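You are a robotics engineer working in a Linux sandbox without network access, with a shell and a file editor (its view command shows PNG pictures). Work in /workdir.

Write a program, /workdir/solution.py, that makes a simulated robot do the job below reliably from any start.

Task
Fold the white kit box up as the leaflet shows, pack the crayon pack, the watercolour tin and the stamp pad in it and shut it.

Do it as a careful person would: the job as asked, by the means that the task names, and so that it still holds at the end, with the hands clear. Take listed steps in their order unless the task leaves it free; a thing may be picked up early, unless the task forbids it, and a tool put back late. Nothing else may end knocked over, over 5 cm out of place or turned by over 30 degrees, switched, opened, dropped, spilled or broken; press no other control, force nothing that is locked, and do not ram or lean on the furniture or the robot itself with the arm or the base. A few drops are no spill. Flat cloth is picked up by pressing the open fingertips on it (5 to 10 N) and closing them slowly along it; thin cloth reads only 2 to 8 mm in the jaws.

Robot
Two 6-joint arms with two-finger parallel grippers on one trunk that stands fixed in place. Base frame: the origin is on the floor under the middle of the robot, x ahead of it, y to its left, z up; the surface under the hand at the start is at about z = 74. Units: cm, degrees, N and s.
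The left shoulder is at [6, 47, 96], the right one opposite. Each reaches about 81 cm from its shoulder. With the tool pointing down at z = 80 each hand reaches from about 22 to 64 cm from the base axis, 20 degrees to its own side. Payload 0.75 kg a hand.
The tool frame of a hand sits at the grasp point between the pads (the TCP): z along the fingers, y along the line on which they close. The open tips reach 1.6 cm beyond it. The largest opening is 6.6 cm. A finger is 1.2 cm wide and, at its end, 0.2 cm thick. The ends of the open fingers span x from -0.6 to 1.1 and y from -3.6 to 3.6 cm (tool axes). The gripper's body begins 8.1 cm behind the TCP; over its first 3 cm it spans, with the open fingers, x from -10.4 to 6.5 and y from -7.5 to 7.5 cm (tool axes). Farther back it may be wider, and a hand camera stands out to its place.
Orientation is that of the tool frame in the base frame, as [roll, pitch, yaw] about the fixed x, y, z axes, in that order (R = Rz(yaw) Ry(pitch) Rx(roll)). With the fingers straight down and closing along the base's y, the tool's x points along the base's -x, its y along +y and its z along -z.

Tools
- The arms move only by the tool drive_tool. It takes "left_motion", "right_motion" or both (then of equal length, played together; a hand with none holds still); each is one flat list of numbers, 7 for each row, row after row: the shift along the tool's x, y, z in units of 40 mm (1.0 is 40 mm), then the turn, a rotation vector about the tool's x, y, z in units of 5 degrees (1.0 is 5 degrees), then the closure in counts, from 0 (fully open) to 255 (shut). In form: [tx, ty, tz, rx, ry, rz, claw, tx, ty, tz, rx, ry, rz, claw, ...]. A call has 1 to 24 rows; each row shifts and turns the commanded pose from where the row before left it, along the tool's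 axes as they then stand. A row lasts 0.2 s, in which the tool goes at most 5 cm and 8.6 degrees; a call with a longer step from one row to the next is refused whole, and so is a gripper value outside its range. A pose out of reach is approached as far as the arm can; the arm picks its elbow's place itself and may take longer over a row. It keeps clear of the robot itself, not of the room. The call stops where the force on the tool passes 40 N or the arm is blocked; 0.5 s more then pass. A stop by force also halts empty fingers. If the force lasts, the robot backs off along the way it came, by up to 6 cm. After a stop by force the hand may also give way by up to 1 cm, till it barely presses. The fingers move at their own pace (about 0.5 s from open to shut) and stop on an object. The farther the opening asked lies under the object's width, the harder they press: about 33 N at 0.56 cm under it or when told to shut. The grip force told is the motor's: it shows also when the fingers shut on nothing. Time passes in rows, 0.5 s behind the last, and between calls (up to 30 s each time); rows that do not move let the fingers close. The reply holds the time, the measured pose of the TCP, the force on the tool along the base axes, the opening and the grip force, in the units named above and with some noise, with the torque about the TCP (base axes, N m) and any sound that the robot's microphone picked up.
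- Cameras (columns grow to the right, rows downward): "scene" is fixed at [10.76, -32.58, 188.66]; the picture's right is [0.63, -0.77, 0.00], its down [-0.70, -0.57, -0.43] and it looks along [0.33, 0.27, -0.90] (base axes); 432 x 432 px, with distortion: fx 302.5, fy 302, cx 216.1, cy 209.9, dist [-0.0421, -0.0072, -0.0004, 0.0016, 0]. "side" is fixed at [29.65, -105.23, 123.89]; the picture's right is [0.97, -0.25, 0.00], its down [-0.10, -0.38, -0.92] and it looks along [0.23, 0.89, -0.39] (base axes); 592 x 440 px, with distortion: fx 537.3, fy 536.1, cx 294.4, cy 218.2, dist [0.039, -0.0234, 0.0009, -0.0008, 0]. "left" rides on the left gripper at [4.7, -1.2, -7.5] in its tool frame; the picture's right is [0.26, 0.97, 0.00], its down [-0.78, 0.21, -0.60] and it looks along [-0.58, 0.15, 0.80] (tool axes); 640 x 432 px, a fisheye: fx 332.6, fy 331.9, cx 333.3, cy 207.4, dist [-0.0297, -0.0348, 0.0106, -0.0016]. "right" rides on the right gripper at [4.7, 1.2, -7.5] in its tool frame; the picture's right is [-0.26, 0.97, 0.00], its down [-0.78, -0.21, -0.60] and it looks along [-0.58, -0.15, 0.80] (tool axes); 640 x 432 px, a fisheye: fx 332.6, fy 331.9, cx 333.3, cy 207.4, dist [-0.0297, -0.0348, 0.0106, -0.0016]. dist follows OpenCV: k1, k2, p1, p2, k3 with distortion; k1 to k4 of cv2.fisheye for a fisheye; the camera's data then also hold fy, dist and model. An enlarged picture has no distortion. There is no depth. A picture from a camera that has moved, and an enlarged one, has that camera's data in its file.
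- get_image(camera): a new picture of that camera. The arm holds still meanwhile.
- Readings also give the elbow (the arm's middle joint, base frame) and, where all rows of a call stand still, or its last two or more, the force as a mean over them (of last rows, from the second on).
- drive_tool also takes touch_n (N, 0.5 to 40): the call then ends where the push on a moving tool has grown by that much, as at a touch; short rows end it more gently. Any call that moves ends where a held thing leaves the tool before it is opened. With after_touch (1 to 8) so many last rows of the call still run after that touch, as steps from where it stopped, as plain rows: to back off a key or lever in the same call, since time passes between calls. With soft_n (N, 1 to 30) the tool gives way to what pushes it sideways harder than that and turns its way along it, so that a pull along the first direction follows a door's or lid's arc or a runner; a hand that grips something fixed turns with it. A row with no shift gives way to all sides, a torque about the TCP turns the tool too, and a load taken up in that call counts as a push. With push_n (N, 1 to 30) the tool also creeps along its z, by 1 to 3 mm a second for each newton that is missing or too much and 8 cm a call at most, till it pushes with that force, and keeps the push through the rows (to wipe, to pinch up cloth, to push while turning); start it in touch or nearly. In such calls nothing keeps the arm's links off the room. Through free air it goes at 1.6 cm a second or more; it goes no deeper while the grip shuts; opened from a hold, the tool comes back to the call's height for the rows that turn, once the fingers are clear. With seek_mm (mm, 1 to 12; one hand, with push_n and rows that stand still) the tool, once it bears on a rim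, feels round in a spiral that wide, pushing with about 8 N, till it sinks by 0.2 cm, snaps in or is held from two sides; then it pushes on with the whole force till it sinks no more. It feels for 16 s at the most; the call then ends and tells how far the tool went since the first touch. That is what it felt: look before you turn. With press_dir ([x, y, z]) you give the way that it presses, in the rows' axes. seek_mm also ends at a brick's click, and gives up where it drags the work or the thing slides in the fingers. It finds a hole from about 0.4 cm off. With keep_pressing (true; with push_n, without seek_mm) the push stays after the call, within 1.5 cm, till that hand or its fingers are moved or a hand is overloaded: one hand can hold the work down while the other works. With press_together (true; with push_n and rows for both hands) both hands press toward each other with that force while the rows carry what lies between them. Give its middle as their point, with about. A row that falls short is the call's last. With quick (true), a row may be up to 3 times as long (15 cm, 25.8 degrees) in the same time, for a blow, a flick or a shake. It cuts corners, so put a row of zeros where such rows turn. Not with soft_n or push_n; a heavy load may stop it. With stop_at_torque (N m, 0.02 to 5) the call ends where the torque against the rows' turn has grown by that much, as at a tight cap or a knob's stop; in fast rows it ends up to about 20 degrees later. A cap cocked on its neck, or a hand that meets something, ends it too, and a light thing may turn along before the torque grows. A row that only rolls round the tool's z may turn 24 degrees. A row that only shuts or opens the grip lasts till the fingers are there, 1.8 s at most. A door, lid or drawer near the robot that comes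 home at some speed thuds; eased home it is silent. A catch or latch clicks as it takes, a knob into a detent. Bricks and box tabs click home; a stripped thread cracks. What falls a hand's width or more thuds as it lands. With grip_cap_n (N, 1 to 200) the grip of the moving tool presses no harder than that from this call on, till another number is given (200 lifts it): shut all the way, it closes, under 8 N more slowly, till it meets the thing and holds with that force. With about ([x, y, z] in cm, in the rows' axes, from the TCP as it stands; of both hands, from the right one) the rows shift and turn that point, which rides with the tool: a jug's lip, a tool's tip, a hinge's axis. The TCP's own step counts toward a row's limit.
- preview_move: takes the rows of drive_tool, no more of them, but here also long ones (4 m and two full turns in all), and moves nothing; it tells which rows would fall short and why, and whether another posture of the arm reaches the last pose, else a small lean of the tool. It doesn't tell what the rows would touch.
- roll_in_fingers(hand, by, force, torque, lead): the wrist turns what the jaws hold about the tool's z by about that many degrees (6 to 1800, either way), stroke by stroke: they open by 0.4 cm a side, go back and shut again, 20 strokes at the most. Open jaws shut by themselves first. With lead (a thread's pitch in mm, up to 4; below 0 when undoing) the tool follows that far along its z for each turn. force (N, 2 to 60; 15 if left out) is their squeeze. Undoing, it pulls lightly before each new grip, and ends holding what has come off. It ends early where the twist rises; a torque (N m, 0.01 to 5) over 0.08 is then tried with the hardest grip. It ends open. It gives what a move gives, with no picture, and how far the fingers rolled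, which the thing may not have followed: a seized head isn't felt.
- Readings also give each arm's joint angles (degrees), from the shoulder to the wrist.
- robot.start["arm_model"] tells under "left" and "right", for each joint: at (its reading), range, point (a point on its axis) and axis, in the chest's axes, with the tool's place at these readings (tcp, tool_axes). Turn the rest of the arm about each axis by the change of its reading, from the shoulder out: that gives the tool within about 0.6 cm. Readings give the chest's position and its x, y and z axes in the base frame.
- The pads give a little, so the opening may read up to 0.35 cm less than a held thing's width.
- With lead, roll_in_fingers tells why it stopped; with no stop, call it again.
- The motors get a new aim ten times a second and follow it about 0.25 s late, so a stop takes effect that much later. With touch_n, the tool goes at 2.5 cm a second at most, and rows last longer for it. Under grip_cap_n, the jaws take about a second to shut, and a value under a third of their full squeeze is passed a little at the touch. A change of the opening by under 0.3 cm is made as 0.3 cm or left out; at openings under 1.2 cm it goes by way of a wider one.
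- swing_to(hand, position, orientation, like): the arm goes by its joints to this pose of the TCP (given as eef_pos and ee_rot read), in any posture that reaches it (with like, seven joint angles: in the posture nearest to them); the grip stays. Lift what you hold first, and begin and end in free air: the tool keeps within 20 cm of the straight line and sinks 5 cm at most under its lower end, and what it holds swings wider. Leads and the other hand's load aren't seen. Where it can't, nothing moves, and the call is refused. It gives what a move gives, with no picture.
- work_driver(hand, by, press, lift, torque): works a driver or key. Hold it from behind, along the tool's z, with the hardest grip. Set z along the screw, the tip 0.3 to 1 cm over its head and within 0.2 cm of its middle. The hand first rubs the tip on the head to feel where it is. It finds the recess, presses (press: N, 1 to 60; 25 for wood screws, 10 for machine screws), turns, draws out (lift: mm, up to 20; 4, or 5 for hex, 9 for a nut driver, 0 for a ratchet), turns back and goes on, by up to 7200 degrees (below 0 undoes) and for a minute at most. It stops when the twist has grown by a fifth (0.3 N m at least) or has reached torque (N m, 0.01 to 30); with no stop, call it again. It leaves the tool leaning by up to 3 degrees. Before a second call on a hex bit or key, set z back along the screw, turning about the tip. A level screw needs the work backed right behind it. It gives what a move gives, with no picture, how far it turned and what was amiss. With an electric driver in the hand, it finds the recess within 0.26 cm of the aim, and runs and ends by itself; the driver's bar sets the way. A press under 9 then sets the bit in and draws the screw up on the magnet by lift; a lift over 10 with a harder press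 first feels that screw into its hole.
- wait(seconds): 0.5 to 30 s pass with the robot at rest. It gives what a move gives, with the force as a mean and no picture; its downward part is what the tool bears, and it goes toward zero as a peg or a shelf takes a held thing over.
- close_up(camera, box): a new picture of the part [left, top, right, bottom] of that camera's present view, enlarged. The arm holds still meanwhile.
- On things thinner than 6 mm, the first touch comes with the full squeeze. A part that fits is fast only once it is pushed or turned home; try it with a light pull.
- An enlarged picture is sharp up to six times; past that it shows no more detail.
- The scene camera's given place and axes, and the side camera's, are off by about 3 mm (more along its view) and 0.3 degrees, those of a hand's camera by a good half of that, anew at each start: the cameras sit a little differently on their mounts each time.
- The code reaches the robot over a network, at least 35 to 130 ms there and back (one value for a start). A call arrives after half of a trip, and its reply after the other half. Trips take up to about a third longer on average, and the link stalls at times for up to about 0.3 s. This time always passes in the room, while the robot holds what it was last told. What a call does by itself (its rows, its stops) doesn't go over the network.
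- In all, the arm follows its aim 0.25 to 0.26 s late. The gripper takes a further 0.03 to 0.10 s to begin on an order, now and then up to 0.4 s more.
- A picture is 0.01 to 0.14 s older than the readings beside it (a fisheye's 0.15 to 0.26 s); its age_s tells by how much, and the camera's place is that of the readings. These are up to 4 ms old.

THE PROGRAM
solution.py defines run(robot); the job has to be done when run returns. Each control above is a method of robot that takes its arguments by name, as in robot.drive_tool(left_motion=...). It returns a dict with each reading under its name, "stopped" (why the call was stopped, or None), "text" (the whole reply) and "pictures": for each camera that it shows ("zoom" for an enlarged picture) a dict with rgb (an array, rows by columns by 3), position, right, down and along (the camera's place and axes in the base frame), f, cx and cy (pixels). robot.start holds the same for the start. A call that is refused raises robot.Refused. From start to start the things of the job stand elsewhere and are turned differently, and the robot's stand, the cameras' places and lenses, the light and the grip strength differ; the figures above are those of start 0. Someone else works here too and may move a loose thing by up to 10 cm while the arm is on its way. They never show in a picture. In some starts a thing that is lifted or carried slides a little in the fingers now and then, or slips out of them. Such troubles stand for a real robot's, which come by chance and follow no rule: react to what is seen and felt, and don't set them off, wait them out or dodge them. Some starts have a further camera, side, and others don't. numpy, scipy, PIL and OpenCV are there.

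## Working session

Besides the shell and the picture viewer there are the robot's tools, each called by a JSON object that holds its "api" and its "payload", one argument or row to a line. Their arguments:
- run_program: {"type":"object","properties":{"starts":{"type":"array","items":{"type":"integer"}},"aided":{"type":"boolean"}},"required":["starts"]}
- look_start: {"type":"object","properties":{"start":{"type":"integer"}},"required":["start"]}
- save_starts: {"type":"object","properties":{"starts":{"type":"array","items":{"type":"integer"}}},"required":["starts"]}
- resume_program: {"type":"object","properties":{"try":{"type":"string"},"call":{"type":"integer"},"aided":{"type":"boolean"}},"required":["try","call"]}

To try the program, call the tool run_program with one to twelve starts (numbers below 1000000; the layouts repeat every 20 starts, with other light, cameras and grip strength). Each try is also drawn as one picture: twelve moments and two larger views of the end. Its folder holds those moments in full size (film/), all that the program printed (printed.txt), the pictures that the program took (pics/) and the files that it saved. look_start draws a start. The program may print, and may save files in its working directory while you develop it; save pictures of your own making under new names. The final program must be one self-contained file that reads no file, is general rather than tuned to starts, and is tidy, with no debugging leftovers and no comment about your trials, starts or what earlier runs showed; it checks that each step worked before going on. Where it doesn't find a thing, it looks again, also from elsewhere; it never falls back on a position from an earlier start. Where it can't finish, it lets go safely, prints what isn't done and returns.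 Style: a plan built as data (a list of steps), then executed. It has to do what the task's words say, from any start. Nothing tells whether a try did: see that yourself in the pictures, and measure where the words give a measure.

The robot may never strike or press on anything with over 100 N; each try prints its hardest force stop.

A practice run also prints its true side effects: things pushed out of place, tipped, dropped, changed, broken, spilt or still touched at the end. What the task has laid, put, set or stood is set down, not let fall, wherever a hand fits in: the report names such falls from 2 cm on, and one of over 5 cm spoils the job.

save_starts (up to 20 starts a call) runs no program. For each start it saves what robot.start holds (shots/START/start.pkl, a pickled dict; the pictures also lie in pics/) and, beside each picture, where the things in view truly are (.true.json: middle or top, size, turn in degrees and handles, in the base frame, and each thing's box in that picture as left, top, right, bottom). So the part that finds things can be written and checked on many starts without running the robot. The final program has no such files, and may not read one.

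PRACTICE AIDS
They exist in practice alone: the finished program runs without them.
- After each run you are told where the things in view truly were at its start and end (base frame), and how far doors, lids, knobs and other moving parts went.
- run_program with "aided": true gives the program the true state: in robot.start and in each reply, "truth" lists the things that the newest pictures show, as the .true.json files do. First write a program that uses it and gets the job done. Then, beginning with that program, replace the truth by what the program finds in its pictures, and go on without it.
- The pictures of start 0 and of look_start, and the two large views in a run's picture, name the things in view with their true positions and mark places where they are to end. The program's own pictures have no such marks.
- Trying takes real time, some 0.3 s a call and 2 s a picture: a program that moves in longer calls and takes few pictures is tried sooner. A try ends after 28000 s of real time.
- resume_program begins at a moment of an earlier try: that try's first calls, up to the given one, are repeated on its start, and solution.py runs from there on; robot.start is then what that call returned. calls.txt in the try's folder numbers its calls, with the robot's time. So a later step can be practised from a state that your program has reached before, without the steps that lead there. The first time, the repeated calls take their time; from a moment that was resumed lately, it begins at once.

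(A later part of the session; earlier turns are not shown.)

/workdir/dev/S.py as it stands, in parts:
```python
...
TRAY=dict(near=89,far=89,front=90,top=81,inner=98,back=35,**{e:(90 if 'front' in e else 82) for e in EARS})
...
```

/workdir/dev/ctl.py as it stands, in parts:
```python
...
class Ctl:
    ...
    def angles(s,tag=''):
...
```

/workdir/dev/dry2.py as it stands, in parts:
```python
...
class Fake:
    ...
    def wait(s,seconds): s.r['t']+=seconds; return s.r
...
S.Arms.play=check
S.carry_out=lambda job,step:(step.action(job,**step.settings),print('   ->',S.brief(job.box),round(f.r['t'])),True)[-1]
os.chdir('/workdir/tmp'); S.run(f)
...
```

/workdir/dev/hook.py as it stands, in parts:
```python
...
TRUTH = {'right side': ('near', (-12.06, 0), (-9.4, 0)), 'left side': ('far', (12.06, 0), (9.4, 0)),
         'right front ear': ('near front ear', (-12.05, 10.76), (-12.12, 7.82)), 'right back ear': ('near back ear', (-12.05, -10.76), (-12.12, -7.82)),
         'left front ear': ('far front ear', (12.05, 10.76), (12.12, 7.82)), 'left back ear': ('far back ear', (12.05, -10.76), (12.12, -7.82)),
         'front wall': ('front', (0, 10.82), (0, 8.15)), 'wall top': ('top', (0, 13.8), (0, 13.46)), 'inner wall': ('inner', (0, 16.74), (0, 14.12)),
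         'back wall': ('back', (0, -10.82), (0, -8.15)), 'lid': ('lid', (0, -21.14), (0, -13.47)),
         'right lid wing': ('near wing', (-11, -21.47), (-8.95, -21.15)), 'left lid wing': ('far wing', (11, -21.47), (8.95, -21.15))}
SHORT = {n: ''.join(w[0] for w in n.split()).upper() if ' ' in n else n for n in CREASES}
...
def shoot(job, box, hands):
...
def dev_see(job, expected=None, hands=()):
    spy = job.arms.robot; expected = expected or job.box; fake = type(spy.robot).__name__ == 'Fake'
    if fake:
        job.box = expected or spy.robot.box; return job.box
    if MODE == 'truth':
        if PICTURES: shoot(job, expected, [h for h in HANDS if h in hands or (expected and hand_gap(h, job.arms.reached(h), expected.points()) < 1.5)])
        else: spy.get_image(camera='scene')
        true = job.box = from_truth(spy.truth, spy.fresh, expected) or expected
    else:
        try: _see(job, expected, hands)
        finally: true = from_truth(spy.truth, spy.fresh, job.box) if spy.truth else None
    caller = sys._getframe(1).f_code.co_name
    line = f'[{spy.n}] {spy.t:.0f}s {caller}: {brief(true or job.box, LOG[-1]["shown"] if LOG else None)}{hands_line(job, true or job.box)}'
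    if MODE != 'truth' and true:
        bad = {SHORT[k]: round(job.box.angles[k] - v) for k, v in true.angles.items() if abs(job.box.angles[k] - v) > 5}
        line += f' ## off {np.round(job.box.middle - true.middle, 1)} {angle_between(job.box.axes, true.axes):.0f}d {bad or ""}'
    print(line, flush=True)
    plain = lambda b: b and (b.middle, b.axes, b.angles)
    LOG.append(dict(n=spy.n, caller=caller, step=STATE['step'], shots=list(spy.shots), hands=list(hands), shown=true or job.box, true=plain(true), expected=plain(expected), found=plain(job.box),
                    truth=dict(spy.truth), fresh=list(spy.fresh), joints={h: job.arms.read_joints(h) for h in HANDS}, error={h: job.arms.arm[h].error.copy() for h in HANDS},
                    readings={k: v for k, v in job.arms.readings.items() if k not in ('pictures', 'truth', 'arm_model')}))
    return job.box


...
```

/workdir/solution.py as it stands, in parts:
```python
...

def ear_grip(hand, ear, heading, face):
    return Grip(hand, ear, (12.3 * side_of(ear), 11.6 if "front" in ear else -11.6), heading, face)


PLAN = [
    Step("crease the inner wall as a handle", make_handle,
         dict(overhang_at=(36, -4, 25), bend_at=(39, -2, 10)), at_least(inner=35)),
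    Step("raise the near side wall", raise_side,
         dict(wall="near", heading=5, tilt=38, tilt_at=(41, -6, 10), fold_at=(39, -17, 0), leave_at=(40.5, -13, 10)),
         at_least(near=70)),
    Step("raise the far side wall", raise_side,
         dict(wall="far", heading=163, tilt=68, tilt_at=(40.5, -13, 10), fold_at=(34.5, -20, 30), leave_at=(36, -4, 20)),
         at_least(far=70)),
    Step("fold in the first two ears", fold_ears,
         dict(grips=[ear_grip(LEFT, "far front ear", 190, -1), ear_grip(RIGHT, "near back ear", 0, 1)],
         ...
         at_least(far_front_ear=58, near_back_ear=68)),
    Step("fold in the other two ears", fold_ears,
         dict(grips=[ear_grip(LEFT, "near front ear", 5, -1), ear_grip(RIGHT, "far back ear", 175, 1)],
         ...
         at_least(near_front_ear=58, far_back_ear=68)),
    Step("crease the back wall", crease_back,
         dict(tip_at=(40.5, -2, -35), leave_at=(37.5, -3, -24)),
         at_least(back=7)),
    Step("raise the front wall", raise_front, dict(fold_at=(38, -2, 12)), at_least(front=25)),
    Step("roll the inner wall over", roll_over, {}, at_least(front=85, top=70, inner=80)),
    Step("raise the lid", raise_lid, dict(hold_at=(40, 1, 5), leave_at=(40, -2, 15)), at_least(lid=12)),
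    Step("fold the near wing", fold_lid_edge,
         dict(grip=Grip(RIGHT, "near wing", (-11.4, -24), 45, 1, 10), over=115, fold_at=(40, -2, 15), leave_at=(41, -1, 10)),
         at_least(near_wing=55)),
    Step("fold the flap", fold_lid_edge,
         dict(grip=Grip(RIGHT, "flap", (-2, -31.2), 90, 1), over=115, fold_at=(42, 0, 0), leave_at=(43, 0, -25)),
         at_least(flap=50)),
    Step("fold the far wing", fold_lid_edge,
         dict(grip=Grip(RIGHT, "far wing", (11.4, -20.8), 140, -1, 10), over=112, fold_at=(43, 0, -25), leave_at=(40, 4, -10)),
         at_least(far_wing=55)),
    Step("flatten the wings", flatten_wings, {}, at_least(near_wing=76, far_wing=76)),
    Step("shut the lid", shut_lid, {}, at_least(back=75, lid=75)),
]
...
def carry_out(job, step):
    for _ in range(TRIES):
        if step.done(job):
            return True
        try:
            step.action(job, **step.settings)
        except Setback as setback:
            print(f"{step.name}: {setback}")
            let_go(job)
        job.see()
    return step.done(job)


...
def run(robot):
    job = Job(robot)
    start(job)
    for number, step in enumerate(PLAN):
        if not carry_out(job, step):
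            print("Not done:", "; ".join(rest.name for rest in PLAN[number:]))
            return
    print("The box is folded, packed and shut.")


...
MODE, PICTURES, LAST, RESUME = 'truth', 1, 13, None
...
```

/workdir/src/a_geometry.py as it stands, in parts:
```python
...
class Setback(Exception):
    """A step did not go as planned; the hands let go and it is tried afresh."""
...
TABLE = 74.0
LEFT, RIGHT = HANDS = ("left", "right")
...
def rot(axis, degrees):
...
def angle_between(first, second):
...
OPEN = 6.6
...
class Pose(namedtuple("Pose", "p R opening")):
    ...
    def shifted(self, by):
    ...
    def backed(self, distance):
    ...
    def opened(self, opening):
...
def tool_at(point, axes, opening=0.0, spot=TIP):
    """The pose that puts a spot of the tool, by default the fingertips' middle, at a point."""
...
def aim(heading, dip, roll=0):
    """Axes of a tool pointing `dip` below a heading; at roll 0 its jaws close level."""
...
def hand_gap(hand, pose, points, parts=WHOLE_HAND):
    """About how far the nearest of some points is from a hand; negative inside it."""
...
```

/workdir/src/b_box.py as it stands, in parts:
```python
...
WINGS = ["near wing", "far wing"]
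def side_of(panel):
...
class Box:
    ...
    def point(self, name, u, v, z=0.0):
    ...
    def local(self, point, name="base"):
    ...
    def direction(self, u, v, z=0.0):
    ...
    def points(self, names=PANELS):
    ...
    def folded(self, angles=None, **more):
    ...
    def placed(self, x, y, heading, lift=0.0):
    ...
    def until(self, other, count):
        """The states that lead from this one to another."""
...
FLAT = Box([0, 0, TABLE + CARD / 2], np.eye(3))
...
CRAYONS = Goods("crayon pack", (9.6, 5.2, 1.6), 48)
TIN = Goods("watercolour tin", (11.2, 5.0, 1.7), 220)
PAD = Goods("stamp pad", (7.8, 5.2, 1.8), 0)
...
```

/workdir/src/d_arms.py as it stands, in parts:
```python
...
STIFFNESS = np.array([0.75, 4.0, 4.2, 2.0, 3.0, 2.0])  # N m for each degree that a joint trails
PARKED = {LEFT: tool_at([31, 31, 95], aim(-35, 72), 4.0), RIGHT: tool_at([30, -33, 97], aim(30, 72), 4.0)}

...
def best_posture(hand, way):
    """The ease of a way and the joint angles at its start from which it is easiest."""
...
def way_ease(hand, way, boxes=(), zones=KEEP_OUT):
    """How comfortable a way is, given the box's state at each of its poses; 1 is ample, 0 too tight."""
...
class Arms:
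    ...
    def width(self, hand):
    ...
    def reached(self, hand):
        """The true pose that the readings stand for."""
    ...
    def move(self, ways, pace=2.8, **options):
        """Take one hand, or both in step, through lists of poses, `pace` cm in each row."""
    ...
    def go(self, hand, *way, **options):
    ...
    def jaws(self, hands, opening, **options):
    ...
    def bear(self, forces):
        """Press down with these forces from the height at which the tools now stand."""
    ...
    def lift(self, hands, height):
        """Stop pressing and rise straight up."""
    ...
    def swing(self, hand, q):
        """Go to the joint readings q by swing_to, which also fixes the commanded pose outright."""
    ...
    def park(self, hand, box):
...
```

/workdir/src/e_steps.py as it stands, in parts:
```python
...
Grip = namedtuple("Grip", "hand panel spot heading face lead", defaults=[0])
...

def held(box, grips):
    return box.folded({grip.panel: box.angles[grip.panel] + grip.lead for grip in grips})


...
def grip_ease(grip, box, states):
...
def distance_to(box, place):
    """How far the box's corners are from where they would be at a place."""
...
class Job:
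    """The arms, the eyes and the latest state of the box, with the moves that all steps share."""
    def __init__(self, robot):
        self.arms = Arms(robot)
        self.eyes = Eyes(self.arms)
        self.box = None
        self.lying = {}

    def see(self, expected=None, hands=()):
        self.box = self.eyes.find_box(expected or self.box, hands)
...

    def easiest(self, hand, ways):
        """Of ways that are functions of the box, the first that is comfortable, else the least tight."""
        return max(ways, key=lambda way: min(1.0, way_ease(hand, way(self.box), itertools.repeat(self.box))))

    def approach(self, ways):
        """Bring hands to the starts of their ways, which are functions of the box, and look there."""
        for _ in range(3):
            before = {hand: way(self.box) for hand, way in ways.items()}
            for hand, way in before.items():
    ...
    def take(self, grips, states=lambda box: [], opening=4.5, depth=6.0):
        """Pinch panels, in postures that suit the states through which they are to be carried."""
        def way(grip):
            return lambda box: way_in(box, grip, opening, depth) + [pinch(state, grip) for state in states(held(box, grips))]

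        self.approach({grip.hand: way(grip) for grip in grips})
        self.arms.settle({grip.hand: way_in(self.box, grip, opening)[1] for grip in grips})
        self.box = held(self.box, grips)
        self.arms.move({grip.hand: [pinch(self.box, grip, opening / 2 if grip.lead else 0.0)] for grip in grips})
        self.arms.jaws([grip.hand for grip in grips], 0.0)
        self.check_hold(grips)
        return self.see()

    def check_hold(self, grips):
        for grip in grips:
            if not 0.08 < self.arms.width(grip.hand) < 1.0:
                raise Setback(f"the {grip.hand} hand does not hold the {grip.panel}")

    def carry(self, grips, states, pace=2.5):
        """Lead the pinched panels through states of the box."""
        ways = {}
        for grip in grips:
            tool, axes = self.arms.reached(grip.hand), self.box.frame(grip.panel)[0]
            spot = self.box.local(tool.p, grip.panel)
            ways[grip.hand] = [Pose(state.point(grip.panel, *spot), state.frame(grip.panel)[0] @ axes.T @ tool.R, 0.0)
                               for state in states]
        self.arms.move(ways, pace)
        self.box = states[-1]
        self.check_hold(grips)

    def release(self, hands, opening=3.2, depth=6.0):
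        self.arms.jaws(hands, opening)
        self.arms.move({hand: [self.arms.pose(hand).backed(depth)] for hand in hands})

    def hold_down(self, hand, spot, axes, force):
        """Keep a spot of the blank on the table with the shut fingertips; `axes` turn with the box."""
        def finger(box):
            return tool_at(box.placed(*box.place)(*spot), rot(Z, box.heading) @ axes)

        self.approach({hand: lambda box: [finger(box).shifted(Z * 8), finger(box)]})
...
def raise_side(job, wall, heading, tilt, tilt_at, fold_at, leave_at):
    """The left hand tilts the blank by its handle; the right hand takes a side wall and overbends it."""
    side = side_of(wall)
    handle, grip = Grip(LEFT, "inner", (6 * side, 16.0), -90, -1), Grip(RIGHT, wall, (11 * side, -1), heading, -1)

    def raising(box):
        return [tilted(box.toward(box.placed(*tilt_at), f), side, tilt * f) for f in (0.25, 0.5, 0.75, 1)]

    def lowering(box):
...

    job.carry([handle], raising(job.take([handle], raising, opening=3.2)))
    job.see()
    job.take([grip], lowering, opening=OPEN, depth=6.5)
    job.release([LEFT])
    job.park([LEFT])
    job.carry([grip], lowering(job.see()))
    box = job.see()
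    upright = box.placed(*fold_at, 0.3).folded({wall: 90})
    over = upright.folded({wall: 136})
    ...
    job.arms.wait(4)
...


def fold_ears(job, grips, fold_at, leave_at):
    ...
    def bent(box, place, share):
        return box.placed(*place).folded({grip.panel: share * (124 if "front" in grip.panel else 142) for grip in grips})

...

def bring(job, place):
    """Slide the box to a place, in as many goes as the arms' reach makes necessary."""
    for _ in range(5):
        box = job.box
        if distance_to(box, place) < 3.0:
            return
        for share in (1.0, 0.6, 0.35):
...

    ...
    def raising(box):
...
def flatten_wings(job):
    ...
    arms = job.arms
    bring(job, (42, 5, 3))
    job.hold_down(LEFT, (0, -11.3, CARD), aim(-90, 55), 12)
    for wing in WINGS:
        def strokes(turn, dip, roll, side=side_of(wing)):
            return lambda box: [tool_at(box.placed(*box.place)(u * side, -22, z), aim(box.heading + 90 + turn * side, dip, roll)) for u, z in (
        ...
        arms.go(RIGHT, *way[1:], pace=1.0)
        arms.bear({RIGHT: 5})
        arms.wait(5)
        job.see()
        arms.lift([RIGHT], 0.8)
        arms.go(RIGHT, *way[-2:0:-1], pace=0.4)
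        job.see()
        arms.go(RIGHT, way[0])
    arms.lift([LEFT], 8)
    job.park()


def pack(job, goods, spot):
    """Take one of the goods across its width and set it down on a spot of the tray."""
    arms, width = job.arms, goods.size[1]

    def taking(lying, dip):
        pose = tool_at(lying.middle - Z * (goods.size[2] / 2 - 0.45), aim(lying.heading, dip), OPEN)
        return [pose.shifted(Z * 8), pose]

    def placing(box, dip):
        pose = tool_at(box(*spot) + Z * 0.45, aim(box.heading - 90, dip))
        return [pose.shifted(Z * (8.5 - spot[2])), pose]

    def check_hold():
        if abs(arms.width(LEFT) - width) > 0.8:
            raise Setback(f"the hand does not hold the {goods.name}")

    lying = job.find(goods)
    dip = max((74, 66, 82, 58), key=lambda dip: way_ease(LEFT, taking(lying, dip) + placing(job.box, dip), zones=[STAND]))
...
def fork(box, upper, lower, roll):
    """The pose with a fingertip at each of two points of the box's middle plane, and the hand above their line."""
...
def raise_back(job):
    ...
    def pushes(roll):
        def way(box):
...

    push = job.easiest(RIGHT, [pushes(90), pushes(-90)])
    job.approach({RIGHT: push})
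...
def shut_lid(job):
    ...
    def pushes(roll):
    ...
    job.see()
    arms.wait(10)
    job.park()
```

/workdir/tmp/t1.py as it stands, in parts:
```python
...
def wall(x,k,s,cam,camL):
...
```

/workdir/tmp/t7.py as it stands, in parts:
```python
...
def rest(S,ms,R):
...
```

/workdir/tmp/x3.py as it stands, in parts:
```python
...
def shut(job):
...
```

View /workdir/tmp/a.png

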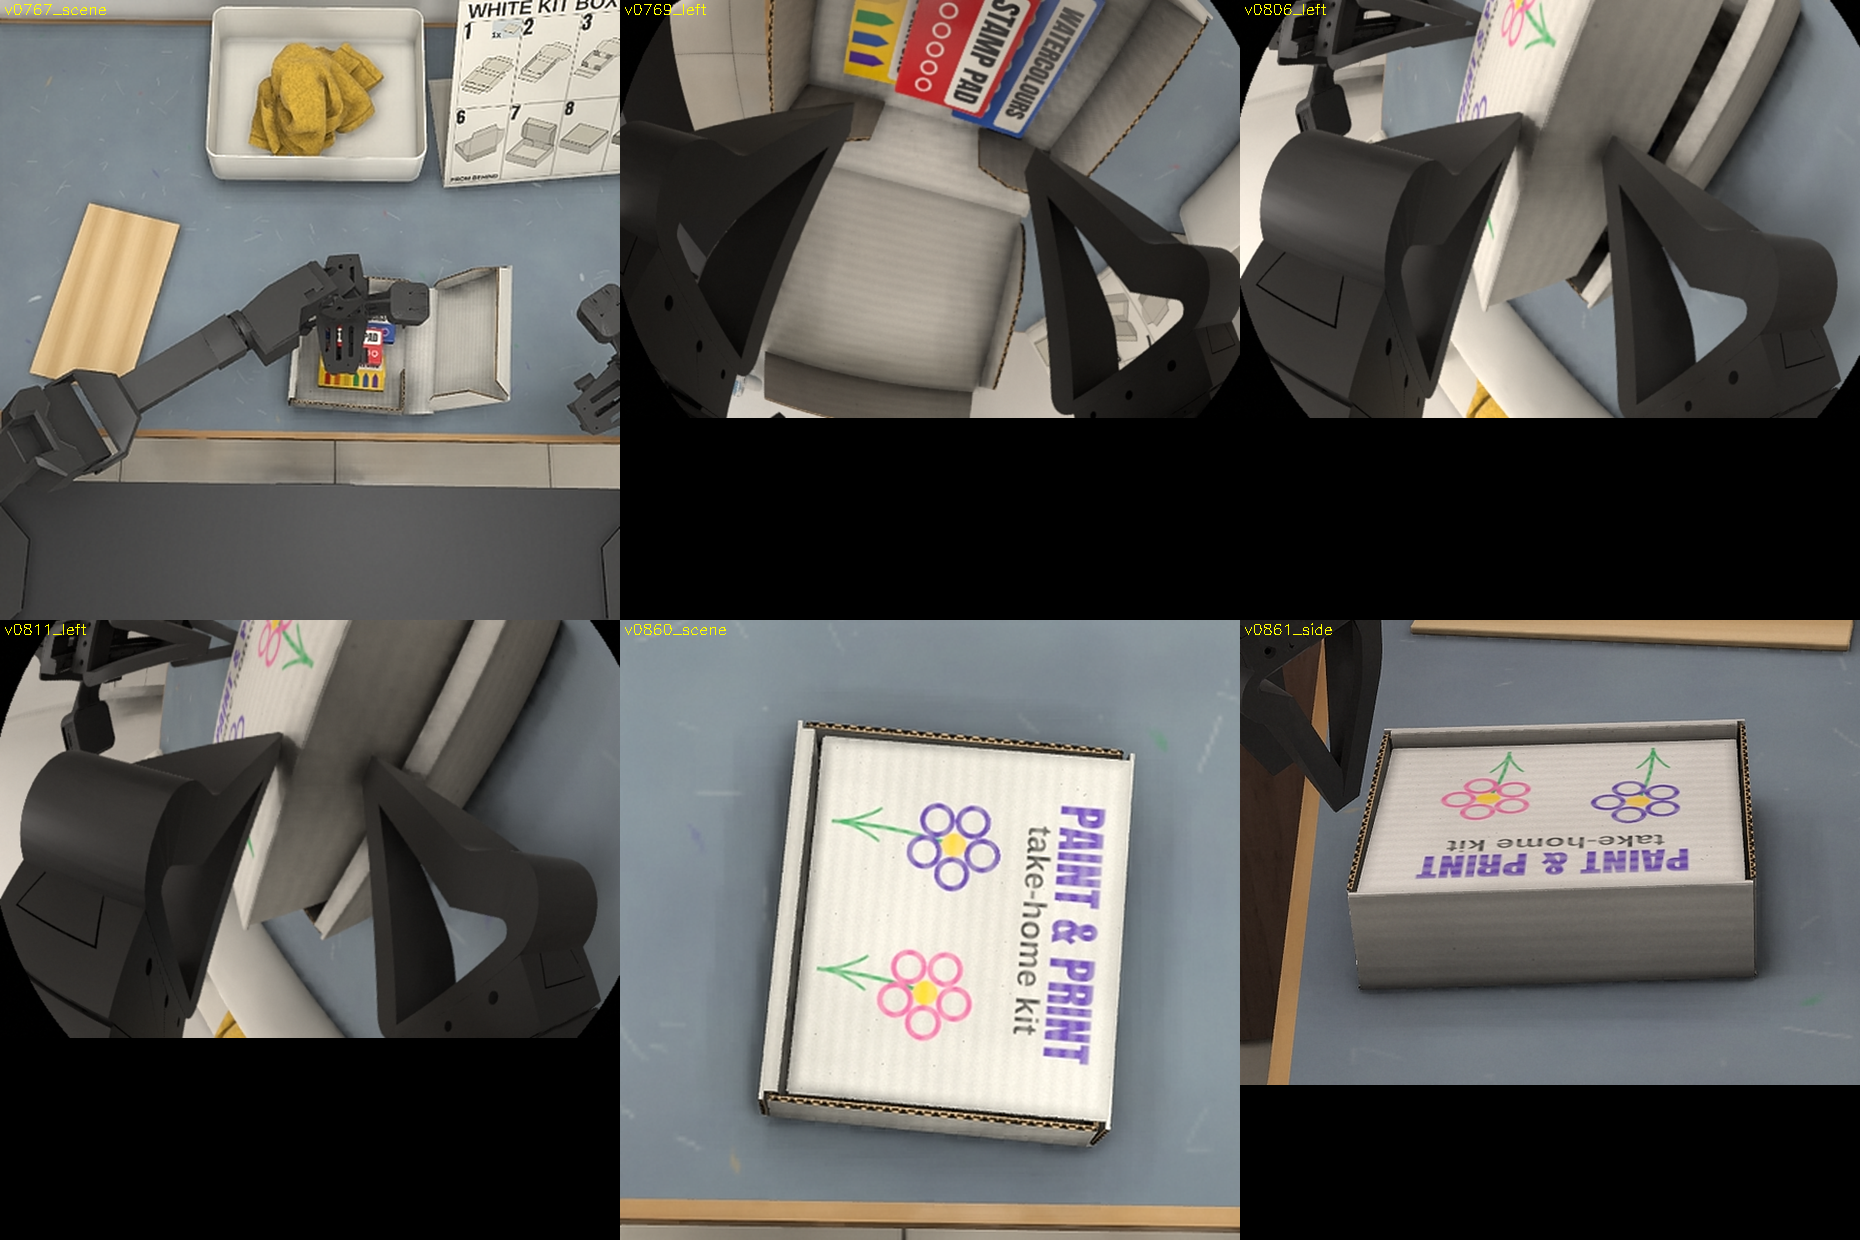

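```bash
cd /workdir; df -h . | tail -1; du -sh runs; python3 - <<'E'
p='/workdir/src/d_arms.py'; s=open(p).read()
s=s.replace("PARKED = {LEFT: tool_at([31, 31, 95], aim(-35, 72), 4.0), RIGHT: tool_at([30, -33, 97], aim(30, 72), 4.0)}",
"PARKED = {LEFT: tool_at([31, 28, 96], aim(-62, 58), OPEN), RIGHT: tool_at([28, -36, 99], aim(55, 60), OPEN)}")
open(p,'w').write(s)
p='/workdir/src/e_steps.py'; s=open(p).read()
s=s.replace("        self.lying = {}\n","        self.lying = {}\n        self.grips = {}\n")
s=s.replace('''        return max(ways, key=lambda way: min(1.0, way_ease(hand, way(self.box), itertools.repeat(self.box))))
''','''        ease, way = max(((min(1.0, way_ease(hand, way(self.box), itertools.repeat(self.box))), way) for way in ways),
                        key=lambda option: option[0])
        if ease < -1:
            raise Setback(f"the box is out of the {hand} hand's reach")
        return way
''')
s=s.replace('''        self.check_hold(grips)
        return self.see()

    def check_hold(self, grips):
        for grip in grips:
            if not 0.08 < self.arms.width(grip.hand) < 1.0:
                raise Setback(f"the {grip.hand} hand does not hold the {grip.panel}")
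''','''        self.check_hold(grips)
        return self.see()

    def check_hold(self, grips):
        for grip in grips:
            self.grips[grip.hand] = grip
        for grip in grips:
            if not 0.08 < self.arms.width(grip.hand) < 1.0:
                del self.grips[grip.hand]
                raise Setback(f"the {grip.hand} hand does not hold the {grip.panel}")
''')
s=s.replace('''        self.arms.move(ways, pace)
        self.box = states[-1]
        self.check_hold(grips)

    def release(self, hands, opening=3.2, depth=6.0):
        self.arms.jaws(hands, opening)
''','''        try:
            self.arms.move(ways, pace)
        finally:
            tool = self.arms.reached(grips[0].hand)
            self.box = states[np.argmin([np.linalg.norm(pose.p - tool.p) + angle_between(pose.R, tool.R) / 10
                                         for pose in ways[grips[0].hand]])]
        self.box = states[-1]
        self.check_hold(grips)

    def release(self, hands, opening=3.2, depth=6.0):
        self.grips = {hand: grip for hand, grip in self.grips.items() if hand not in hands}
        self.arms.jaws(hands, opening)
''')
s=s.replace('(124 if "front" in grip.panel else 142)','(124 if "front" in grip.panel else 156)')
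s=s.replace('''    job.carry([handle], raising(job.take([handle], raising, opening=3.2)))
    job.see()
    job.take([grip], lowering, opening=OPEN, depth=6.5)
    job.release([LEFT])
    job.park([LEFT])
    job.carry([grip], lowering(job.see()))
    box = job.see()
''','''    if job.box.angles[wall] > 45:
        box = job.take([grip], lambda box: box.until(box.placed(*fold_at).folded({wall: 136}), 6))
        job.carry([grip], box.until(box.placed(*fold_at, 0.3).folded({wall: 90}), 4))
    else:
        job.carry([handle], raising(job.take([handle], raising, opening=3.2)))
        job.see()
        job.take([grip], lowering, opening=OPEN, depth=6.5)
        job.release([LEFT])
        job.park([LEFT])
        job.carry([grip], lowering(job.see()))
    box = job.see()
''')
s=s.replace('''def bring(job, place):
    """Slide the box to a place, in as many goes as the arms' reach makes necessary."""
    for _ in range(5):
        box = job.box
        if distance_to(box, place) < 3.0:
            return''','''def bring(job, place, tolerance):
    """Slide the box to a place, in as many goes as the arms' reach makes necessary."""
    for _ in range(5):
        box = job.box
        if distance_to(box, place) < tolerance:
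            return''')
s=s.replace("    bring(job, (42, 5, 3))\n","")
s=s.replace('''        arms.bear({RIGHT: 5})
        arms.wait(5)
        job.see()
        arms.lift([RIGHT], 0.8)
        arms.go(RIGHT, *way[-2:0:-1], pace=0.4)
        job.see()
        arms.go(RIGHT, way[0])
    arms.lift([LEFT], 8)
    job.park()
''','''        arms.bear({RIGHT: 5})
        arms.wait(5)
        arms.lift([RIGHT], 0.8)
        arms.go(RIGHT, *way[-2:0:-1], pace=0.4)
        arms.go(RIGHT, way[0])
        job.see(job.box.folded({wing: 100}, back=3, lid=7))
    arms.lift([LEFT], 8)
    job.park()


def square_ears(job):
    """Overbend the back ears once more: one that stands out blocks the back wall."""
    job.hold_down(LEFT, (0, 7.6, 5.9), aim(-90, 45), 16)
    for ear in ("near back ear", "far back ear"):
        if job.box.angles[ear] < 87:
            def bending(box, ear=ear):
                return box.until(box.folded({ear: 158}), 6)

            grip = max((ear_grip(RIGHT, ear, 90 + side_of(ear) * (90 - skew), face)
                        for skew in (0, 12, 24, -12) for face in (1, -1)),
                       key=lambda grip: min(1.0, grip_ease(grip, job.box, bending(job.box))))
            job.carry([grip], bending(job.take([grip], bending, opening=3.5, depth=5.0)))
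            job.arms.wait(3)
            job.carry([grip], job.box.until(job.box.folded({ear: 92}), 5))
            job.release([RIGHT], 2.5, 5.0)
    job.arms.lift([LEFT], 8)
    job.park()
''')
s=s.replace('''    for wing in WINGS:
        def strokes''','''    for wing in (wing for wing in WINGS if job.box.angles[wing] < 88):
        def strokes''')
s=s.replace('''def held(box, grips):''','''def ear_grip(hand, ear, heading, face):
    return Grip(hand, ear, (12.3 * side_of(ear), 11.6) if "front" in ear else (12.7 * side_of(ear), -12.3), heading, face)


def held(box, grips):''')
s=s.replace('''    arms.wait(10)
    job.park()
''','''    arms.wait(10)
    job.park()
''')
open(p,'w').write(s)
E
cat > src/f_plan.py <<'E'


# ---------------------------------------------------------------- the plan

# A step begins with the box at its place (x, y, heading) and is over when `done` holds.
Step = namedtuple("Step", "name place action settings done")
TRIES = 3
PACKING_PLACE = (41, 2, 0)


def at_least(**limits):
    return lambda job: all(job.box.angles[name.replace("_", " ")] >= limit for name, limit in limits.items())


def packed(goods):
    return lambda job: goods in job.lying and (np.abs(job.box.local(job.lying[goods].middle)) < [5.5, 2.5, 3.6]).all()


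PLAN = [
    Step("crease the inner wall as a handle", None, make_handle,
         dict(overhang_at=(36, -4, 25), bend_at=(39, -2, 10)), at_least(inner=35)),
    Step("raise the near side wall", (39, -2, 10), raise_side,
         dict(wall="near", heading=5, tilt=38, tilt_at=(41, -6, 10), fold_at=(39, -17, 0), leave_at=(40.5, -13, 10)),
         at_least(near=70)),
    Step("raise the far side wall", (40.5, -13, 10), raise_side,
         dict(wall="far", heading=163, tilt=68, tilt_at=(40.5, -13, 10), fold_at=(34.5, -20, 30), leave_at=(36, -4, 20)),
         at_least(far=70)),
    Step("fold in the first two ears", (36, -4, 20), fold_ears,
         dict(grips=[ear_grip(LEFT, "far front ear", 190, -1), ear_grip(RIGHT, "near back ear", 0, 1)],
              fold_at=(35, 1, 26), leave_at=(35.5, 1.5, -16)),
         at_least(far_front_ear=58, near_back_ear=72)),
    Step("fold in the other two ears", (35.5, 1.5, -16), fold_ears,
         dict(grips=[ear_grip(LEFT, "near front ear", 5, -1), ear_grip(RIGHT, "far back ear", 175, 1)],
              fold_at=(36.5, -7.4, -21), leave_at=(39, -5, -24)),
         at_least(near_front_ear=58, far_back_ear=72)),
    Step("crease the back wall", (39, -5, -24), crease_back,
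         dict(tip_at=(40.5, -2, -35), leave_at=(37.5, -3, -24)), at_least(back=7)),
    Step("raise the front wall", (37.5, -3, -24), raise_front, dict(fold_at=(38, -2, 12)), at_least(front=25)),
    Step("roll the inner wall over", (38, -2, 12), roll_over, {}, at_least(front=85, top=70, inner=80)),
    Step("raise the lid", (38, -2, 12), raise_lid, dict(hold_at=(40, 1, 5), leave_at=(40, -2, 15)), at_least(lid=12)),
    Step("fold the near wing", (40, -2, 15), fold_lid_edge,
         dict(grip=Grip(RIGHT, "near wing", (-11.4, -24), 45, 1, 10), over=115, fold_at=(40, -2, 15), leave_at=(41, -1, 10)),
         at_least(near_wing=52)),
    Step("fold the flap", (41, -1, 10), fold_lid_edge,
         dict(grip=Grip(RIGHT, "flap", (-2, -31.2), 90, 1), over=115, fold_at=(42, 0, 0), leave_at=(43, 0, -25)),
         at_least(flap=50)),
    Step("fold the far wing", (43, 0, -25), fold_lid_edge,
         dict(grip=Grip(RIGHT, "far wing", (11.4, -20.8), 140, -1, 10), over=112, fold_at=(43, 0, -25), leave_at=(40, 4, -10)),
         at_least(far_wing=52)),
    Step("flatten the wings", (42, 5, 3), flatten_wings, {}, at_least(near_wing=86, far_wing=86)),
    Step("square the back ears", (38, -5, -5), square_ears, {}, at_least(near_back_ear=85, far_back_ear=85)),
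    Step("pack the watercolour tin", PACKING_PLACE, pack, dict(goods=TIN, spot=(3.45, 0, 0.14)), packed(TIN)),
    Step("pack the crayons", None, pack, dict(goods=CRAYONS, spot=(-3.45, 0, 0.14)), packed(CRAYONS)),
    Step("pack the stamp pad", None, pack, dict(goods=PAD, spot=(0, 0, 1.85)), packed(PAD)),
    Step("shut the lid", None, shut_lid, {}, at_least(back=83, lid=85, flap=78)),
]


def let_go(job):
    """Set the box down if it is held, open the jaws and draw the hands clear, as far as each can be done."""
    arms = job.arms

    def set_down():
        if job.grips:
            job.carry(list(job.grips.values()), job.box.until(job.box.placed(*job.box.place, 0.2), 4))

    def draw_back(hand):
        arms.arm[hand].force = np.zeros(3)
        pose = arms.reached(hand)
        if pose.p[2] < TABLE + 20:
            opening = min(OPEN, pose.opening + 2.5) if hand in job.grips else pose.opening
            arms.go(hand, pose.opened(opening).shifted(Z * 0.3), grip_cap_n=200)
            arms.go(hand, arms.pose(hand).backed(6).shifted(Z * 2))

    for move, *hand in ((set_down,), (draw_back, RIGHT), (draw_back, LEFT), (job.park, [RIGHT]), (job.park, [LEFT])):
        try:
            move(*hand)
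        except Setback as setback:
            print(f"letting go: {setback}")
    job.grips = {}
    job.box = job.box.placed(*job.box.place)


def carry_out(job, step):
    for attempt in range(TRIES):
        if step.done(job):
            return True
        try:
            if step.place:
                bring(job, step.place, 2.5 if attempt else 4.5)
            step.action(job, **step.settings)
        except Setback as setback:
            print(f"{step.name}: {setback}")
            let_go(job)
        job.see()
    return step.done(job)


def start(job):
    for hand in HANDS:
        job.arms.swing(hand, best_posture(hand, [PARKED[hand]])[1])
    job.see()


def run(robot):
    job = Job(robot)
    start(job)
    for number, step in enumerate(PLAN):
        if not carry_out(job, step):
            print("Not done:", "; ".join(rest.name for rest in PLAN[number:]))
            return
    print("The box is folded, packed and shut.")
E
python3 - <<'E'
p='/workdir/dev/dry2.py'; s=open(p).read()
s=s.replace("S.carry_out=lambda job,step:(step.action(job,**step.settings),","S.carry_out=lambda job,step:(step.place and S.bring(job,step.place,4.5),step.action(job,**step.settings),")
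open(p,'w').write(s)
p='/workdir/dev/hook.py'; s=open(p).read()
s=s.replace("if PICTURES: shoot(job, expected, [h for h in HANDS if h in hands or (expected and hand_gap(h, job.arms.reached(h), expected.points()) < 1.5)])","if PICTURES: shoot(job, expected, HANDS)")
open(p,'w').write(s)
E
./build.sh truth pics=1; python3 dev/dry2.py 4
```

```text
/dev/vda        252G  2.8G   79G   4% /
1.1G	runs
== crease the inner wall as a handle
  CLOSE ['make_handle', '<lambda>'] {'left room': -0.6}
  CLOSE ['make_handle', '<lambda>'] {'left room': -0.2}
  CLOSE ['jaws', 'make_handle'] {'left room': -0.2}
   -> [39.  -2.  74.1] th 10 up [0. 0.] top=5 inner=60 44
== raise the near side wall
   -> [ 40.5 -13.   74.2] th 10 up [0. 0.] top=5 inner=60 near=84 90
== raise the far side wall
  CLOSE ['carry', 'raise_side'] {'right ease': -0.1}
  CLOSE ['jaws', 'release'] {'right ease': -0.1}
   -> [36.  -4.  74.2] th 20 up [0. 0.] top=5 inner=60 near=84 far=84 151
== fold in the first two ears
  CLOSE ['carry', 'fold_ears'] {'arms': -0.7}
  CLOSE ['carry', 'fold_ears'] {'arms': -0.7}
   -> [35.5  1.5 74.1] th -16 up [0. 0.] top=5 inner=60 near=84 NBE=92 far=84 FFE=73 197
== fold in the other two ears
   -> [39.  -5.  74.1] th -24 up [0. 0.] top=5 inner=60 near=84 NFE=73 NBE=92 far=84 FFE=73 FBE=92 243
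== crease the back wall
   -> [37.5 -3.  74.1] th -24 up [0. 0.] top=5 inner=72 back=13 near=84 NFE=73 NBE=92 far=84 FFE=73 FBE=92 286
== raise the front wall
  CLOSE ['carry', 'raise_front'] {'arms': -0.4}
  CLOSE ['carry', 'raise_front'] {'arms': -0.8}
   -> [38.  -2.  74.1] th 12 up [0. 0.] front=46 top=5 inner=46 back=13 near=84 NFE=73 NBE=92 far=84 FFE=73 FBE=92 316
== roll the inner wall over
  CLOSE ['travel', 'park'] {'arms': -0.1}
   -> [38.  -2.  74.1] th 12 up [0. 0.] front=90 top=81 inner=98 back=13 near=89 NFE=73 NBE=92 far=89 FFE=73 FBE=92 433
== raise the lid
   -> [40.  -2.  74.1] th 15 up [0. 0.] front=90 top=81 inner=98 back=10 lid=30 flap=15 near=89 NFE=73 NBE=92 far=89 FFE=73 FBE=92 467
== fold the near wing
   -> [41.  -1.  74.1] th 10 up [0. 0.] front=90 top=81 inner=98 back=10 lid=20 flap=15 near=89 NFE=73 NBE=92 NW=69 far=89 FFE=73 FBE=92 494
== fold the flap
   -> [43.   0.  74.1] th -25 up [0. 0.] front=90 top=81 inner=98 back=10 lid=20 flap=69 near=89 NFE=73 NBE=92 NW=69 far=89 FFE=73 FBE=92 516
== fold the far wing
   -> [40.   4.  74.1] th -10 up [0. 0.] front=90 top=81 inner=98 back=10 lid=20 flap=69 near=89 NFE=73 NBE=92 NW=69 far=89 FFE=73 FBE=92 FW=67 543
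== flatten the wings
  CLOSE ['travel', 'approach'] {'right room': -0.1}
  CLOSE ['approach', 'flatten_wings'] {'right room': -0.1}
  CLOSE ['flatten_wings', '<lambda>'] {'right room': -0.1}
   -> [42.   5.  74.1] th 3 up [0. 0.] front=90 top=81 inner=98 back=3 lid=7 flap=69 near=89 NFE=73 NBE=92 NW=100 far=89 FFE=73 FBE=92 FW=100 634
== square the back ears
   -> [38.  -5.  74.1] th -5 up [0. 0.] front=90 top=81 inner=98 back=3 lid=7 flap=69 near=89 NFE=73 NBE=92 NW=100 far=89 FFE=73 FBE=92 FW=100 665
== pack the watercolour tin
[360] 683s watercolour tin: [45.7 32.1 75.4] -105 in box [ 4.7 30.1  1.3] tilt 0 fresh False off [0. 0. 0.] 0
[361] 686s watercolour tin: [45.7 32.1 75.4] -105 in box [ 4.7 30.1  1.3] tilt 0 fresh False off [0. 0. 0.] 0
[370] 698s watercolour tin: [45.7 32.1 75.4] -105 in box [ 4.7 30.1  1.3] tilt 0 fresh False off [0. 0. 0.] 0
   -> [41.   2.  74.1] th 0 up [0. 0.] front=90 top=81 inner=98 back=3 lid=7 flap=69 near=89 NFE=73 NBE=92 NW=100 far=89 FFE=73 FBE=92 FW=100 698
== pack the crayons
[370] 698s crayon pack: [36.7 34.2 75.4] -100 in box [-4.3 32.2  1.3] tilt 0 fresh False off [0. 0. 0.] 0
[371] 703s crayon pack: [36.7 34.2 75.4] -100 in box [-4.3 32.2  1.3] tilt 0 fresh False off [0. 0. 0.] 0
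[380] 715s crayon pack: [36.7 34.2 75.4] -100 in box [-4.3 32.2  1.3] tilt 0 fresh False off [0. 0. 0.] 0
   -> [41.   2.  74.1] th 0 up [0. 0.] front=90 top=81 inner=98 back=3 lid=7 flap=69 near=89 NFE=73 NBE=92 NW=100 far=89 FFE=73 FBE=92 FW=100 715
== pack the stamp pad
[380] 715s stamp pad: [54.6 29.9 75.5] -99 in box [13.6 27.9  1.4] tilt 0 fresh False off [0. 0. 0.] 0
[381] 718s stamp pad: [54.6 29.9 75.5] -99 in box [13.6 27.9  1.4] tilt 0 fresh False off [0. 0. 0.] 0
[390] 730s stamp pad: [54.6 29.9 75.5] -99 in box [13.6 27.9  1.4] tilt 0 fresh False off [0. 0. 0.] 0
   -> [41.   2.  74.1] th 0 up [0. 0.] front=90 top=81 inner=98 back=3 lid=7 flap=69 near=89 NFE=73 NBE=92 NW=100 far=89 FFE=73 FBE=92 FW=100 730
== shut the lid
Traceback (most recent call last):
  File "/workdir/solution.py", line 1490, in run
    if not carry_out(job, PLAN[number]):
           ~~~~~~~~~^^^^^^^^^^^^^^^^^^^
  File "/workdir/dev/dry2.py", line 44, in <lambda>
    S.carry_out=lambda job,step:(step.place and S.bring(job,step.place,4.5),step.action(job,**step.settings),print('   ->',S.brief(job.box),round(f.r['t'])),True)[-1]
                                                                            ~~~~~~~~~~~^^^^^^^^^^^^^^^^^^^^^
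  File "/workdir/solution.py", line 1169, in shut_lid
    push = job.easiest(RIGHT, [pushes(1), pushes(-1)])
  File "/workdir/solution.py", line 675, in easiest
    raise Setback(f"the box is out of the {hand} hand's reach")
sol.Setback: the box is out of the right hand's reach
    {'hand': 'right'} 
```

```bash
cd /workdir; python3 - <<'E'
p='/workdir/src/e_steps.py'; s=open(p).read()
s=s.replace('''    def easiest(self, hand, ways):
        """Of ways that are functions of the box, the first that is comfortable, else the least tight."""
        ease, way = max(((min(1.0, way_ease(hand, way(self.box), itertools.repeat(self.box))), way) for way in ways),
                        key=lambda option: option[0])
        if ease < -1:
            raise Setback(f"the box is out of the {hand} hand's reach")
        return way
''','''    def easiest(self, hand, ways, yielding=False):
        """Of ways that are functions of the box, the first that is comfortable, else the least tight."""
        boxes = () if yielding else itertools.repeat(self.box)
        way = max(ways, key=lambda way: way_ease(hand, way(self.box), boxes))
        if best_posture(hand, way(self.box))[0] < -0.3:
            raise Setback(f"the box is out of the {hand} hand's reach")
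        return way
''')
s=s.replace("[pushes(90), pushes(-90)])","[pushes(90), pushes(-90)], yielding=True)").replace("[pushes(1), pushes(-1)])","[pushes(1), pushes(-1)], yielding=True)")
open(p,'w').write(s)
E
./build.sh; cat > tmp/s10.py <<'E'
import sys; sys.path.insert(0,'/workdir/dev')
from S import *
base=FLAT.folded({**TRAY,'near back ear':80,'far back ear':80,'near wing':64,'far wing':64},back=8,lid=20,flap=64)
def ev(x,y,th):
    b=base.placed(x,y,th); out={}
    for wing in WINGS:
        side=side_of(wing)
        out[wing]=max(way_ease(RIGHT,[tool_at(b(u*side,-22,z),aim(th+90+turn*side,dip,roll)) for u,z in ((13,10),(12.6,6.3),(7.9,4),(6,.9))],itertools.repeat(b)) for turn,dip,roll in itertools.product((25,10,-5),(58,70),(0,180)))
    out['hold']=way_ease(LEFT,[tool_at(b(0,-11.3,z),aim(th-90,55)) for z in (8,0)])
    b=b.folded({'near wing':100,'far wing':100},back=8,lid=7)
    for ear in ('near back ear','far back ear'):
        out[ear]=max(grip_ease(ear_grip(RIGHT,ear,90+side_of(ear)*(90-sk),f),b,b.until(b.folded({ear:158}),6)) for sk in (0,12,24,-12) for f in (1,-1))
    spots=[(b(0,-34,4.5),33),(b(0,-25.5,3),33)]+[(b.folded(back=k,lid=l).point('lid',0,-13.47-o,-.3),d) for k,l,o,d in ((20,24,9.8,5),(50,28,9.9,8),(78,33,10.1,22),(91,50,10.4,38))]
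    out['back']=max(way_ease(RIGHT,[tool_at(s,aim(th+90,d,r)) for s,d in spots]) for r in (90,-90))
    out['fork']=max(way_ease(RIGHT,[fork(b,b(0,v,z)+b.direction(*rot(X,-d)[:,2])*OPEN,b(0,v,z),r) for v,z,d in ((-24,3.6,24),(-12,3.5,23),(-8.5,3.9,24),(-8.5,3.9,42))]) for r in (1,-1))
    c=b.folded(back=90)
    top=lambda l:c.folded(lid=l).point('lid',0,-27.4); sd=lambda l,f:c.folded(lid=l,flap=f).point('flap',0,-31.2)
    out['tuck']=max(way_ease(LEFT,[tool_at(b(0,7.7,5.9),rot(Z,th)@fork(FLAT,Z-Y,0*Z,r).R)]+[fork(b,top(l),sd(l,100),r) for l in (55,68,79)]+[fork(b,top(l),b(0,v,z),r) for l,v,z in ((80,9,6),(91,8.4,2.8))]) for r in (1,-1))
    return {k:round(float(v),1) for k,v in out.items()}
for p in [(42,5,3),(38,-5,-5),(40,0,0),(40,2,0),(41,2,0),(41,0,0),(40,0,-8),(41,2,-8),(40,2,8),(42,0,-5),(42,-2,0),(40,-2,0),(40,4,-10)]: print(p,ev(*p))
E
python3 tmp/s10.py
```

```text
(42, 5, 3) {'near wing': -0.5, 'far wing': -0.5, 'hold': 1.0, 'near back ear': 1.0, 'far back ear': -9.0, 'back': 1.0, 'fork': 1.0, 'tuck': 1.0}
(38, -5, -5) {'near wing': -0.5, 'far wing': -0.5, 'hold': -1.0, 'near back ear': 1.0, 'far back ear': 1.0, 'back': 1.0, 'fork': 1.0, 'tuck': 1.0}
(40, 0, 0) {'near wing': -0.5, 'far wing': -0.5, 'hold': 0.6, 'near back ear': 1.0, 'far back ear': 0.2, 'back': 1.0, 'fork': 1.0, 'tuck': 1.0}
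(40, 2, 0) {'near wing': -0.5, 'far wing': -0.5, 'hold': 1.0, 'near back ear': 1.0, 'far back ear': -9.0, 'back': 1.0, 'fork': 1.0, 'tuck': 1.0}
(41, 2, 0) {'near wing': -0.5, 'far wing': -0.5, 'hold': 0.8, 'near back ear': 1.0, 'far back ear': -9.0, 'back': 1.0, 'fork': 1.0, 'tuck': 1.0}
(41, 0, 0) {'near wing': -0.5, 'far wing': -0.5, 'hold': 0.4, 'near back ear': 1.0, 'far back ear': -9.0, 'back': 1.0, 'fork': 1.0, 'tuck': 1.0}
(40, 0, -8) {'near wing': -0.5, 'far wing': -0.5, 'hold': 0.5, 'near back ear': 1.0, 'far back ear': 1.0, 'back': 1.0, 'fork': 1.0, 'tuck': 1.0}
(41, 2, -8) {'near wing': -0.5, 'far wing': -0.5, 'hold': 0.8, 'near back ear': 1.0, 'far back ear': -0.2, 'back': 1.0, 'fork': 1.0, 'tuck': 1.0}
(40, 2, 8) {'near wing': -0.5, 'far wing': -0.5, 'hold': 1.0, 'near back ear': 1.0, 'far back ear': -9.0, 'back': 1.0, 'fork': 1.0, 'tuck': 1.0}
(42, 0, -5) {'near wing': -0.5, 'far wing': -0.5, 'hold': 0.2, 'near back ear': 1.0, 'far back ear': -9.0, 'back': 1.0, 'fork': 1.0, 'tuck': 1.0}
(42, -2, 0) {'near wing': -0.5, 'far wing': -0.5, 'hold': -0.7, 'near back ear': 1.0, 'far back ear': -0.2, 'back': 1.0, 'fork': 1.0, 'tuck': 1.0}
(40, -2, 0) {'near wing': -0.5, 'far wing': -0.5, 'hold': 0.0, 'near back ear': 1.0, 'far back ear': 1.0, 'back': 1.0, 'fork': 1.0, 'tuck': 1.0}
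(40, 4, -10) {'near wing': -0.5, 'far wing': -0.5, 'hold': 1.0, 'near back ear': 1.0, 'far back ear': -9.0, 'back': 1.0, 'fork': 1.0, 'tuck': 1.0}
```

```bash
cd /workdir; sed -i 's/PACKING_PLACE = (41, 2, 0)/PACKING_PLACE = (39.5, 1, -8)/; s/leave_at=(40, 4, -10)/leave_at=PACKING_PLACE/; s/"flatten the wings", (42, 5, 3)/"flatten the wings", PACKING_PLACE/; s/"square the back ears", (38, -5, -5)/"square the back ears", PACKING_PLACE/' src/f_plan.py
./build.sh truth pics=1; python3 dev/dry2.py 4 | tail -32 | cut -c1-120; for s in 0 7 12 3 9; do python3 dev/dry2.py $s | head -5 | grep -v "^==" | cut -c1-120; done
```

```text
== fold the flap
   -> [43.   0.  74.1] th -25 up [0. 0.] front=90 top=81 inner=98 back=10 lid=20 flap=69 near=89 NFE=73 NBE=92 NW=69 far
== fold the far wing
   -> [39.5  1.  74.1] th -8 up [0. 0.] front=90 top=81 inner=98 back=10 lid=20 flap=69 near=89 NFE=73 NBE=92 NW=69 far=
== flatten the wings
  CLOSE ['travel', 'approach'] {'right ease': -0.0}
  CLOSE ['approach', 'flatten_wings'] {'right ease': -0.0}
  CLOSE ['flatten_wings', '<lambda>'] {'right ease': -0.1}
  CLOSE ['flatten_wings', '<lambda>'] {'right ease': -0.1}
  CLOSE ['flatten_wings', '<lambda>'] {'right ease': -0.1}
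   -> [39.5  1.  74.1] th -8 up [0. 0.] front=90 top=81 inner=98 back=3 lid=7 flap=69 near=89 NFE=73 NBE=92 NW=100 far=8
== square the back ears
   -> [39.5  1.  74.1] th -8 up [0. 0.] front=90 top=81 inner=98 back=3 lid=7 flap=69 near=89 NFE=73 NBE=92 NW=100 far=8
== pack the watercolour tin
[326] 629s watercolour tin: [45.7 32.1 75.4] -105 in box [ 1.8 31.7  1.3] tilt 0 fresh False off [0. 0. 0.] 0
[327] 633s watercolour tin: [45.7 32.1 75.4] -105 in box [ 1.8 31.7  1.3] tilt 0 fresh False off [0. 0. 0.] 0
[336] 645s watercolour tin: [45.7 32.1 75.4] -105 in box [ 1.8 31.7  1.3] tilt 0 fresh False off [0. 0. 0.] 0
   -> [39.5  1.  74.1] th -8 up [0. 0.] front=90 top=81 inner=98 back=3 lid=7 flap=69 near=89 NFE=73 NBE=92 NW=100 far=8
== pack the crayons
[336] 645s crayon pack: [36.7 34.2 75.4] -100 in box [-7.4 32.5  1.3] tilt 0 fresh False off [0. 0. 0.] 0
[337] 649s crayon pack: [36.7 34.2 75.4] -100 in box [-7.4 32.5  1.3] tilt 0 fresh False off [0. 0. 0.] 0
[346] 661s crayon pack: [36.7 34.2 75.4] -100 in box [-7.4 32.5  1.3] tilt 0 fresh False off [0. 0. 0.] 0
   -> [39.5  1.  74.1] th -8 up [0. 0.] front=90 top=81 inner=98 back=3 lid=7 flap=69 near=89 NFE=73 NBE=92 NW=100 far=8
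== pack the stamp pad
[346] 661s stamp pad: [54.6 29.9 75.5] -99 in box [10.9 30.7  1.4] tilt 0 fresh False off [0. 0. 0.] 0
[347] 665s stamp pad: [54.6 29.9 75.5] -99 in box [10.9 30.7  1.4] tilt 0 fresh False off [0. 0. 0.] 0
[356] 677s stamp pad: [54.6 29.9 75.5] -99 in box [10.9 30.7  1.4] tilt 0 fresh False off [0. 0. 0.] 0
   -> [39.5  1.  74.1] th -8 up [0. 0.] front=90 top=81 inner=98 back=3 lid=7 flap=69 near=89 NFE=73 NBE=92 NW=100 far=8
== shut the lid
   -> [39.5  1.  74.1] th -8 up [0. 0.] front=90 top=81 inner=98 back=90 lid=55 flap=69 near=89 NFE=73 NBE=92 NW=100 far
END [39.5  1.  74.1] th -8 up [0. 0.] front=90 top=81 inner=98 back=90 lid=55 flap=69 near=89 NFE=73 NBE=92 NW=100 far=8

  CLOSE ['make_handle', '<lambda>'] {'left room': -0.6}
  CLOSE ['make_handle', '<lambda>'] {'left room': -0.2}
  CLOSE ['jaws', 'make_handle'] {'left room': -0.2}
   -> [39.  -2.  74.1] th 10 up [0. 0.] top=5 inner=60 46
  CLOSE ['make_handle', '<lambda>'] {'left room': -0.6}
  CLOSE ['make_handle', '<lambda>'] {'left room': -0.2}
  CLOSE ['jaws', 'make_handle'] {'left room': -0.2}
   -> [39.  -2.  74.1] th 10 up [0. 0.] top=5 inner=60 49
  CLOSE ['make_handle', '<lambda>'] {'left room': -0.6}
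  CLOSE ['make_handle', '<lambda>'] {'left room': -0.2}
  CLOSE ['jaws', 'make_handle'] {'left room': -0.2}
   -> [39.  -2.  74.1] th 10 up [0. 0.] top=5 inner=60 46
  CLOSE ['make_handle', '<lambda>'] {'left room': -0.1}
   -> [39.  -2.  74.1] th 10 up [0. 0.] top=5 inner=60 44
   -> [ 40.5 -13.   74.2] th 10 up [0. 0.] top=5 inner=60 near=84 91
  CLOSE ['make_handle', '<lambda>'] {'left room': -0.6}
  CLOSE ['make_handle', '<lambda>'] {'left room': -0.2}
  CLOSE ['jaws', 'make_handle'] {'left room': -0.2}
   -> [39.  -2.  74.1] th 10 up [0. 0.] top=5 inner=60 51
```

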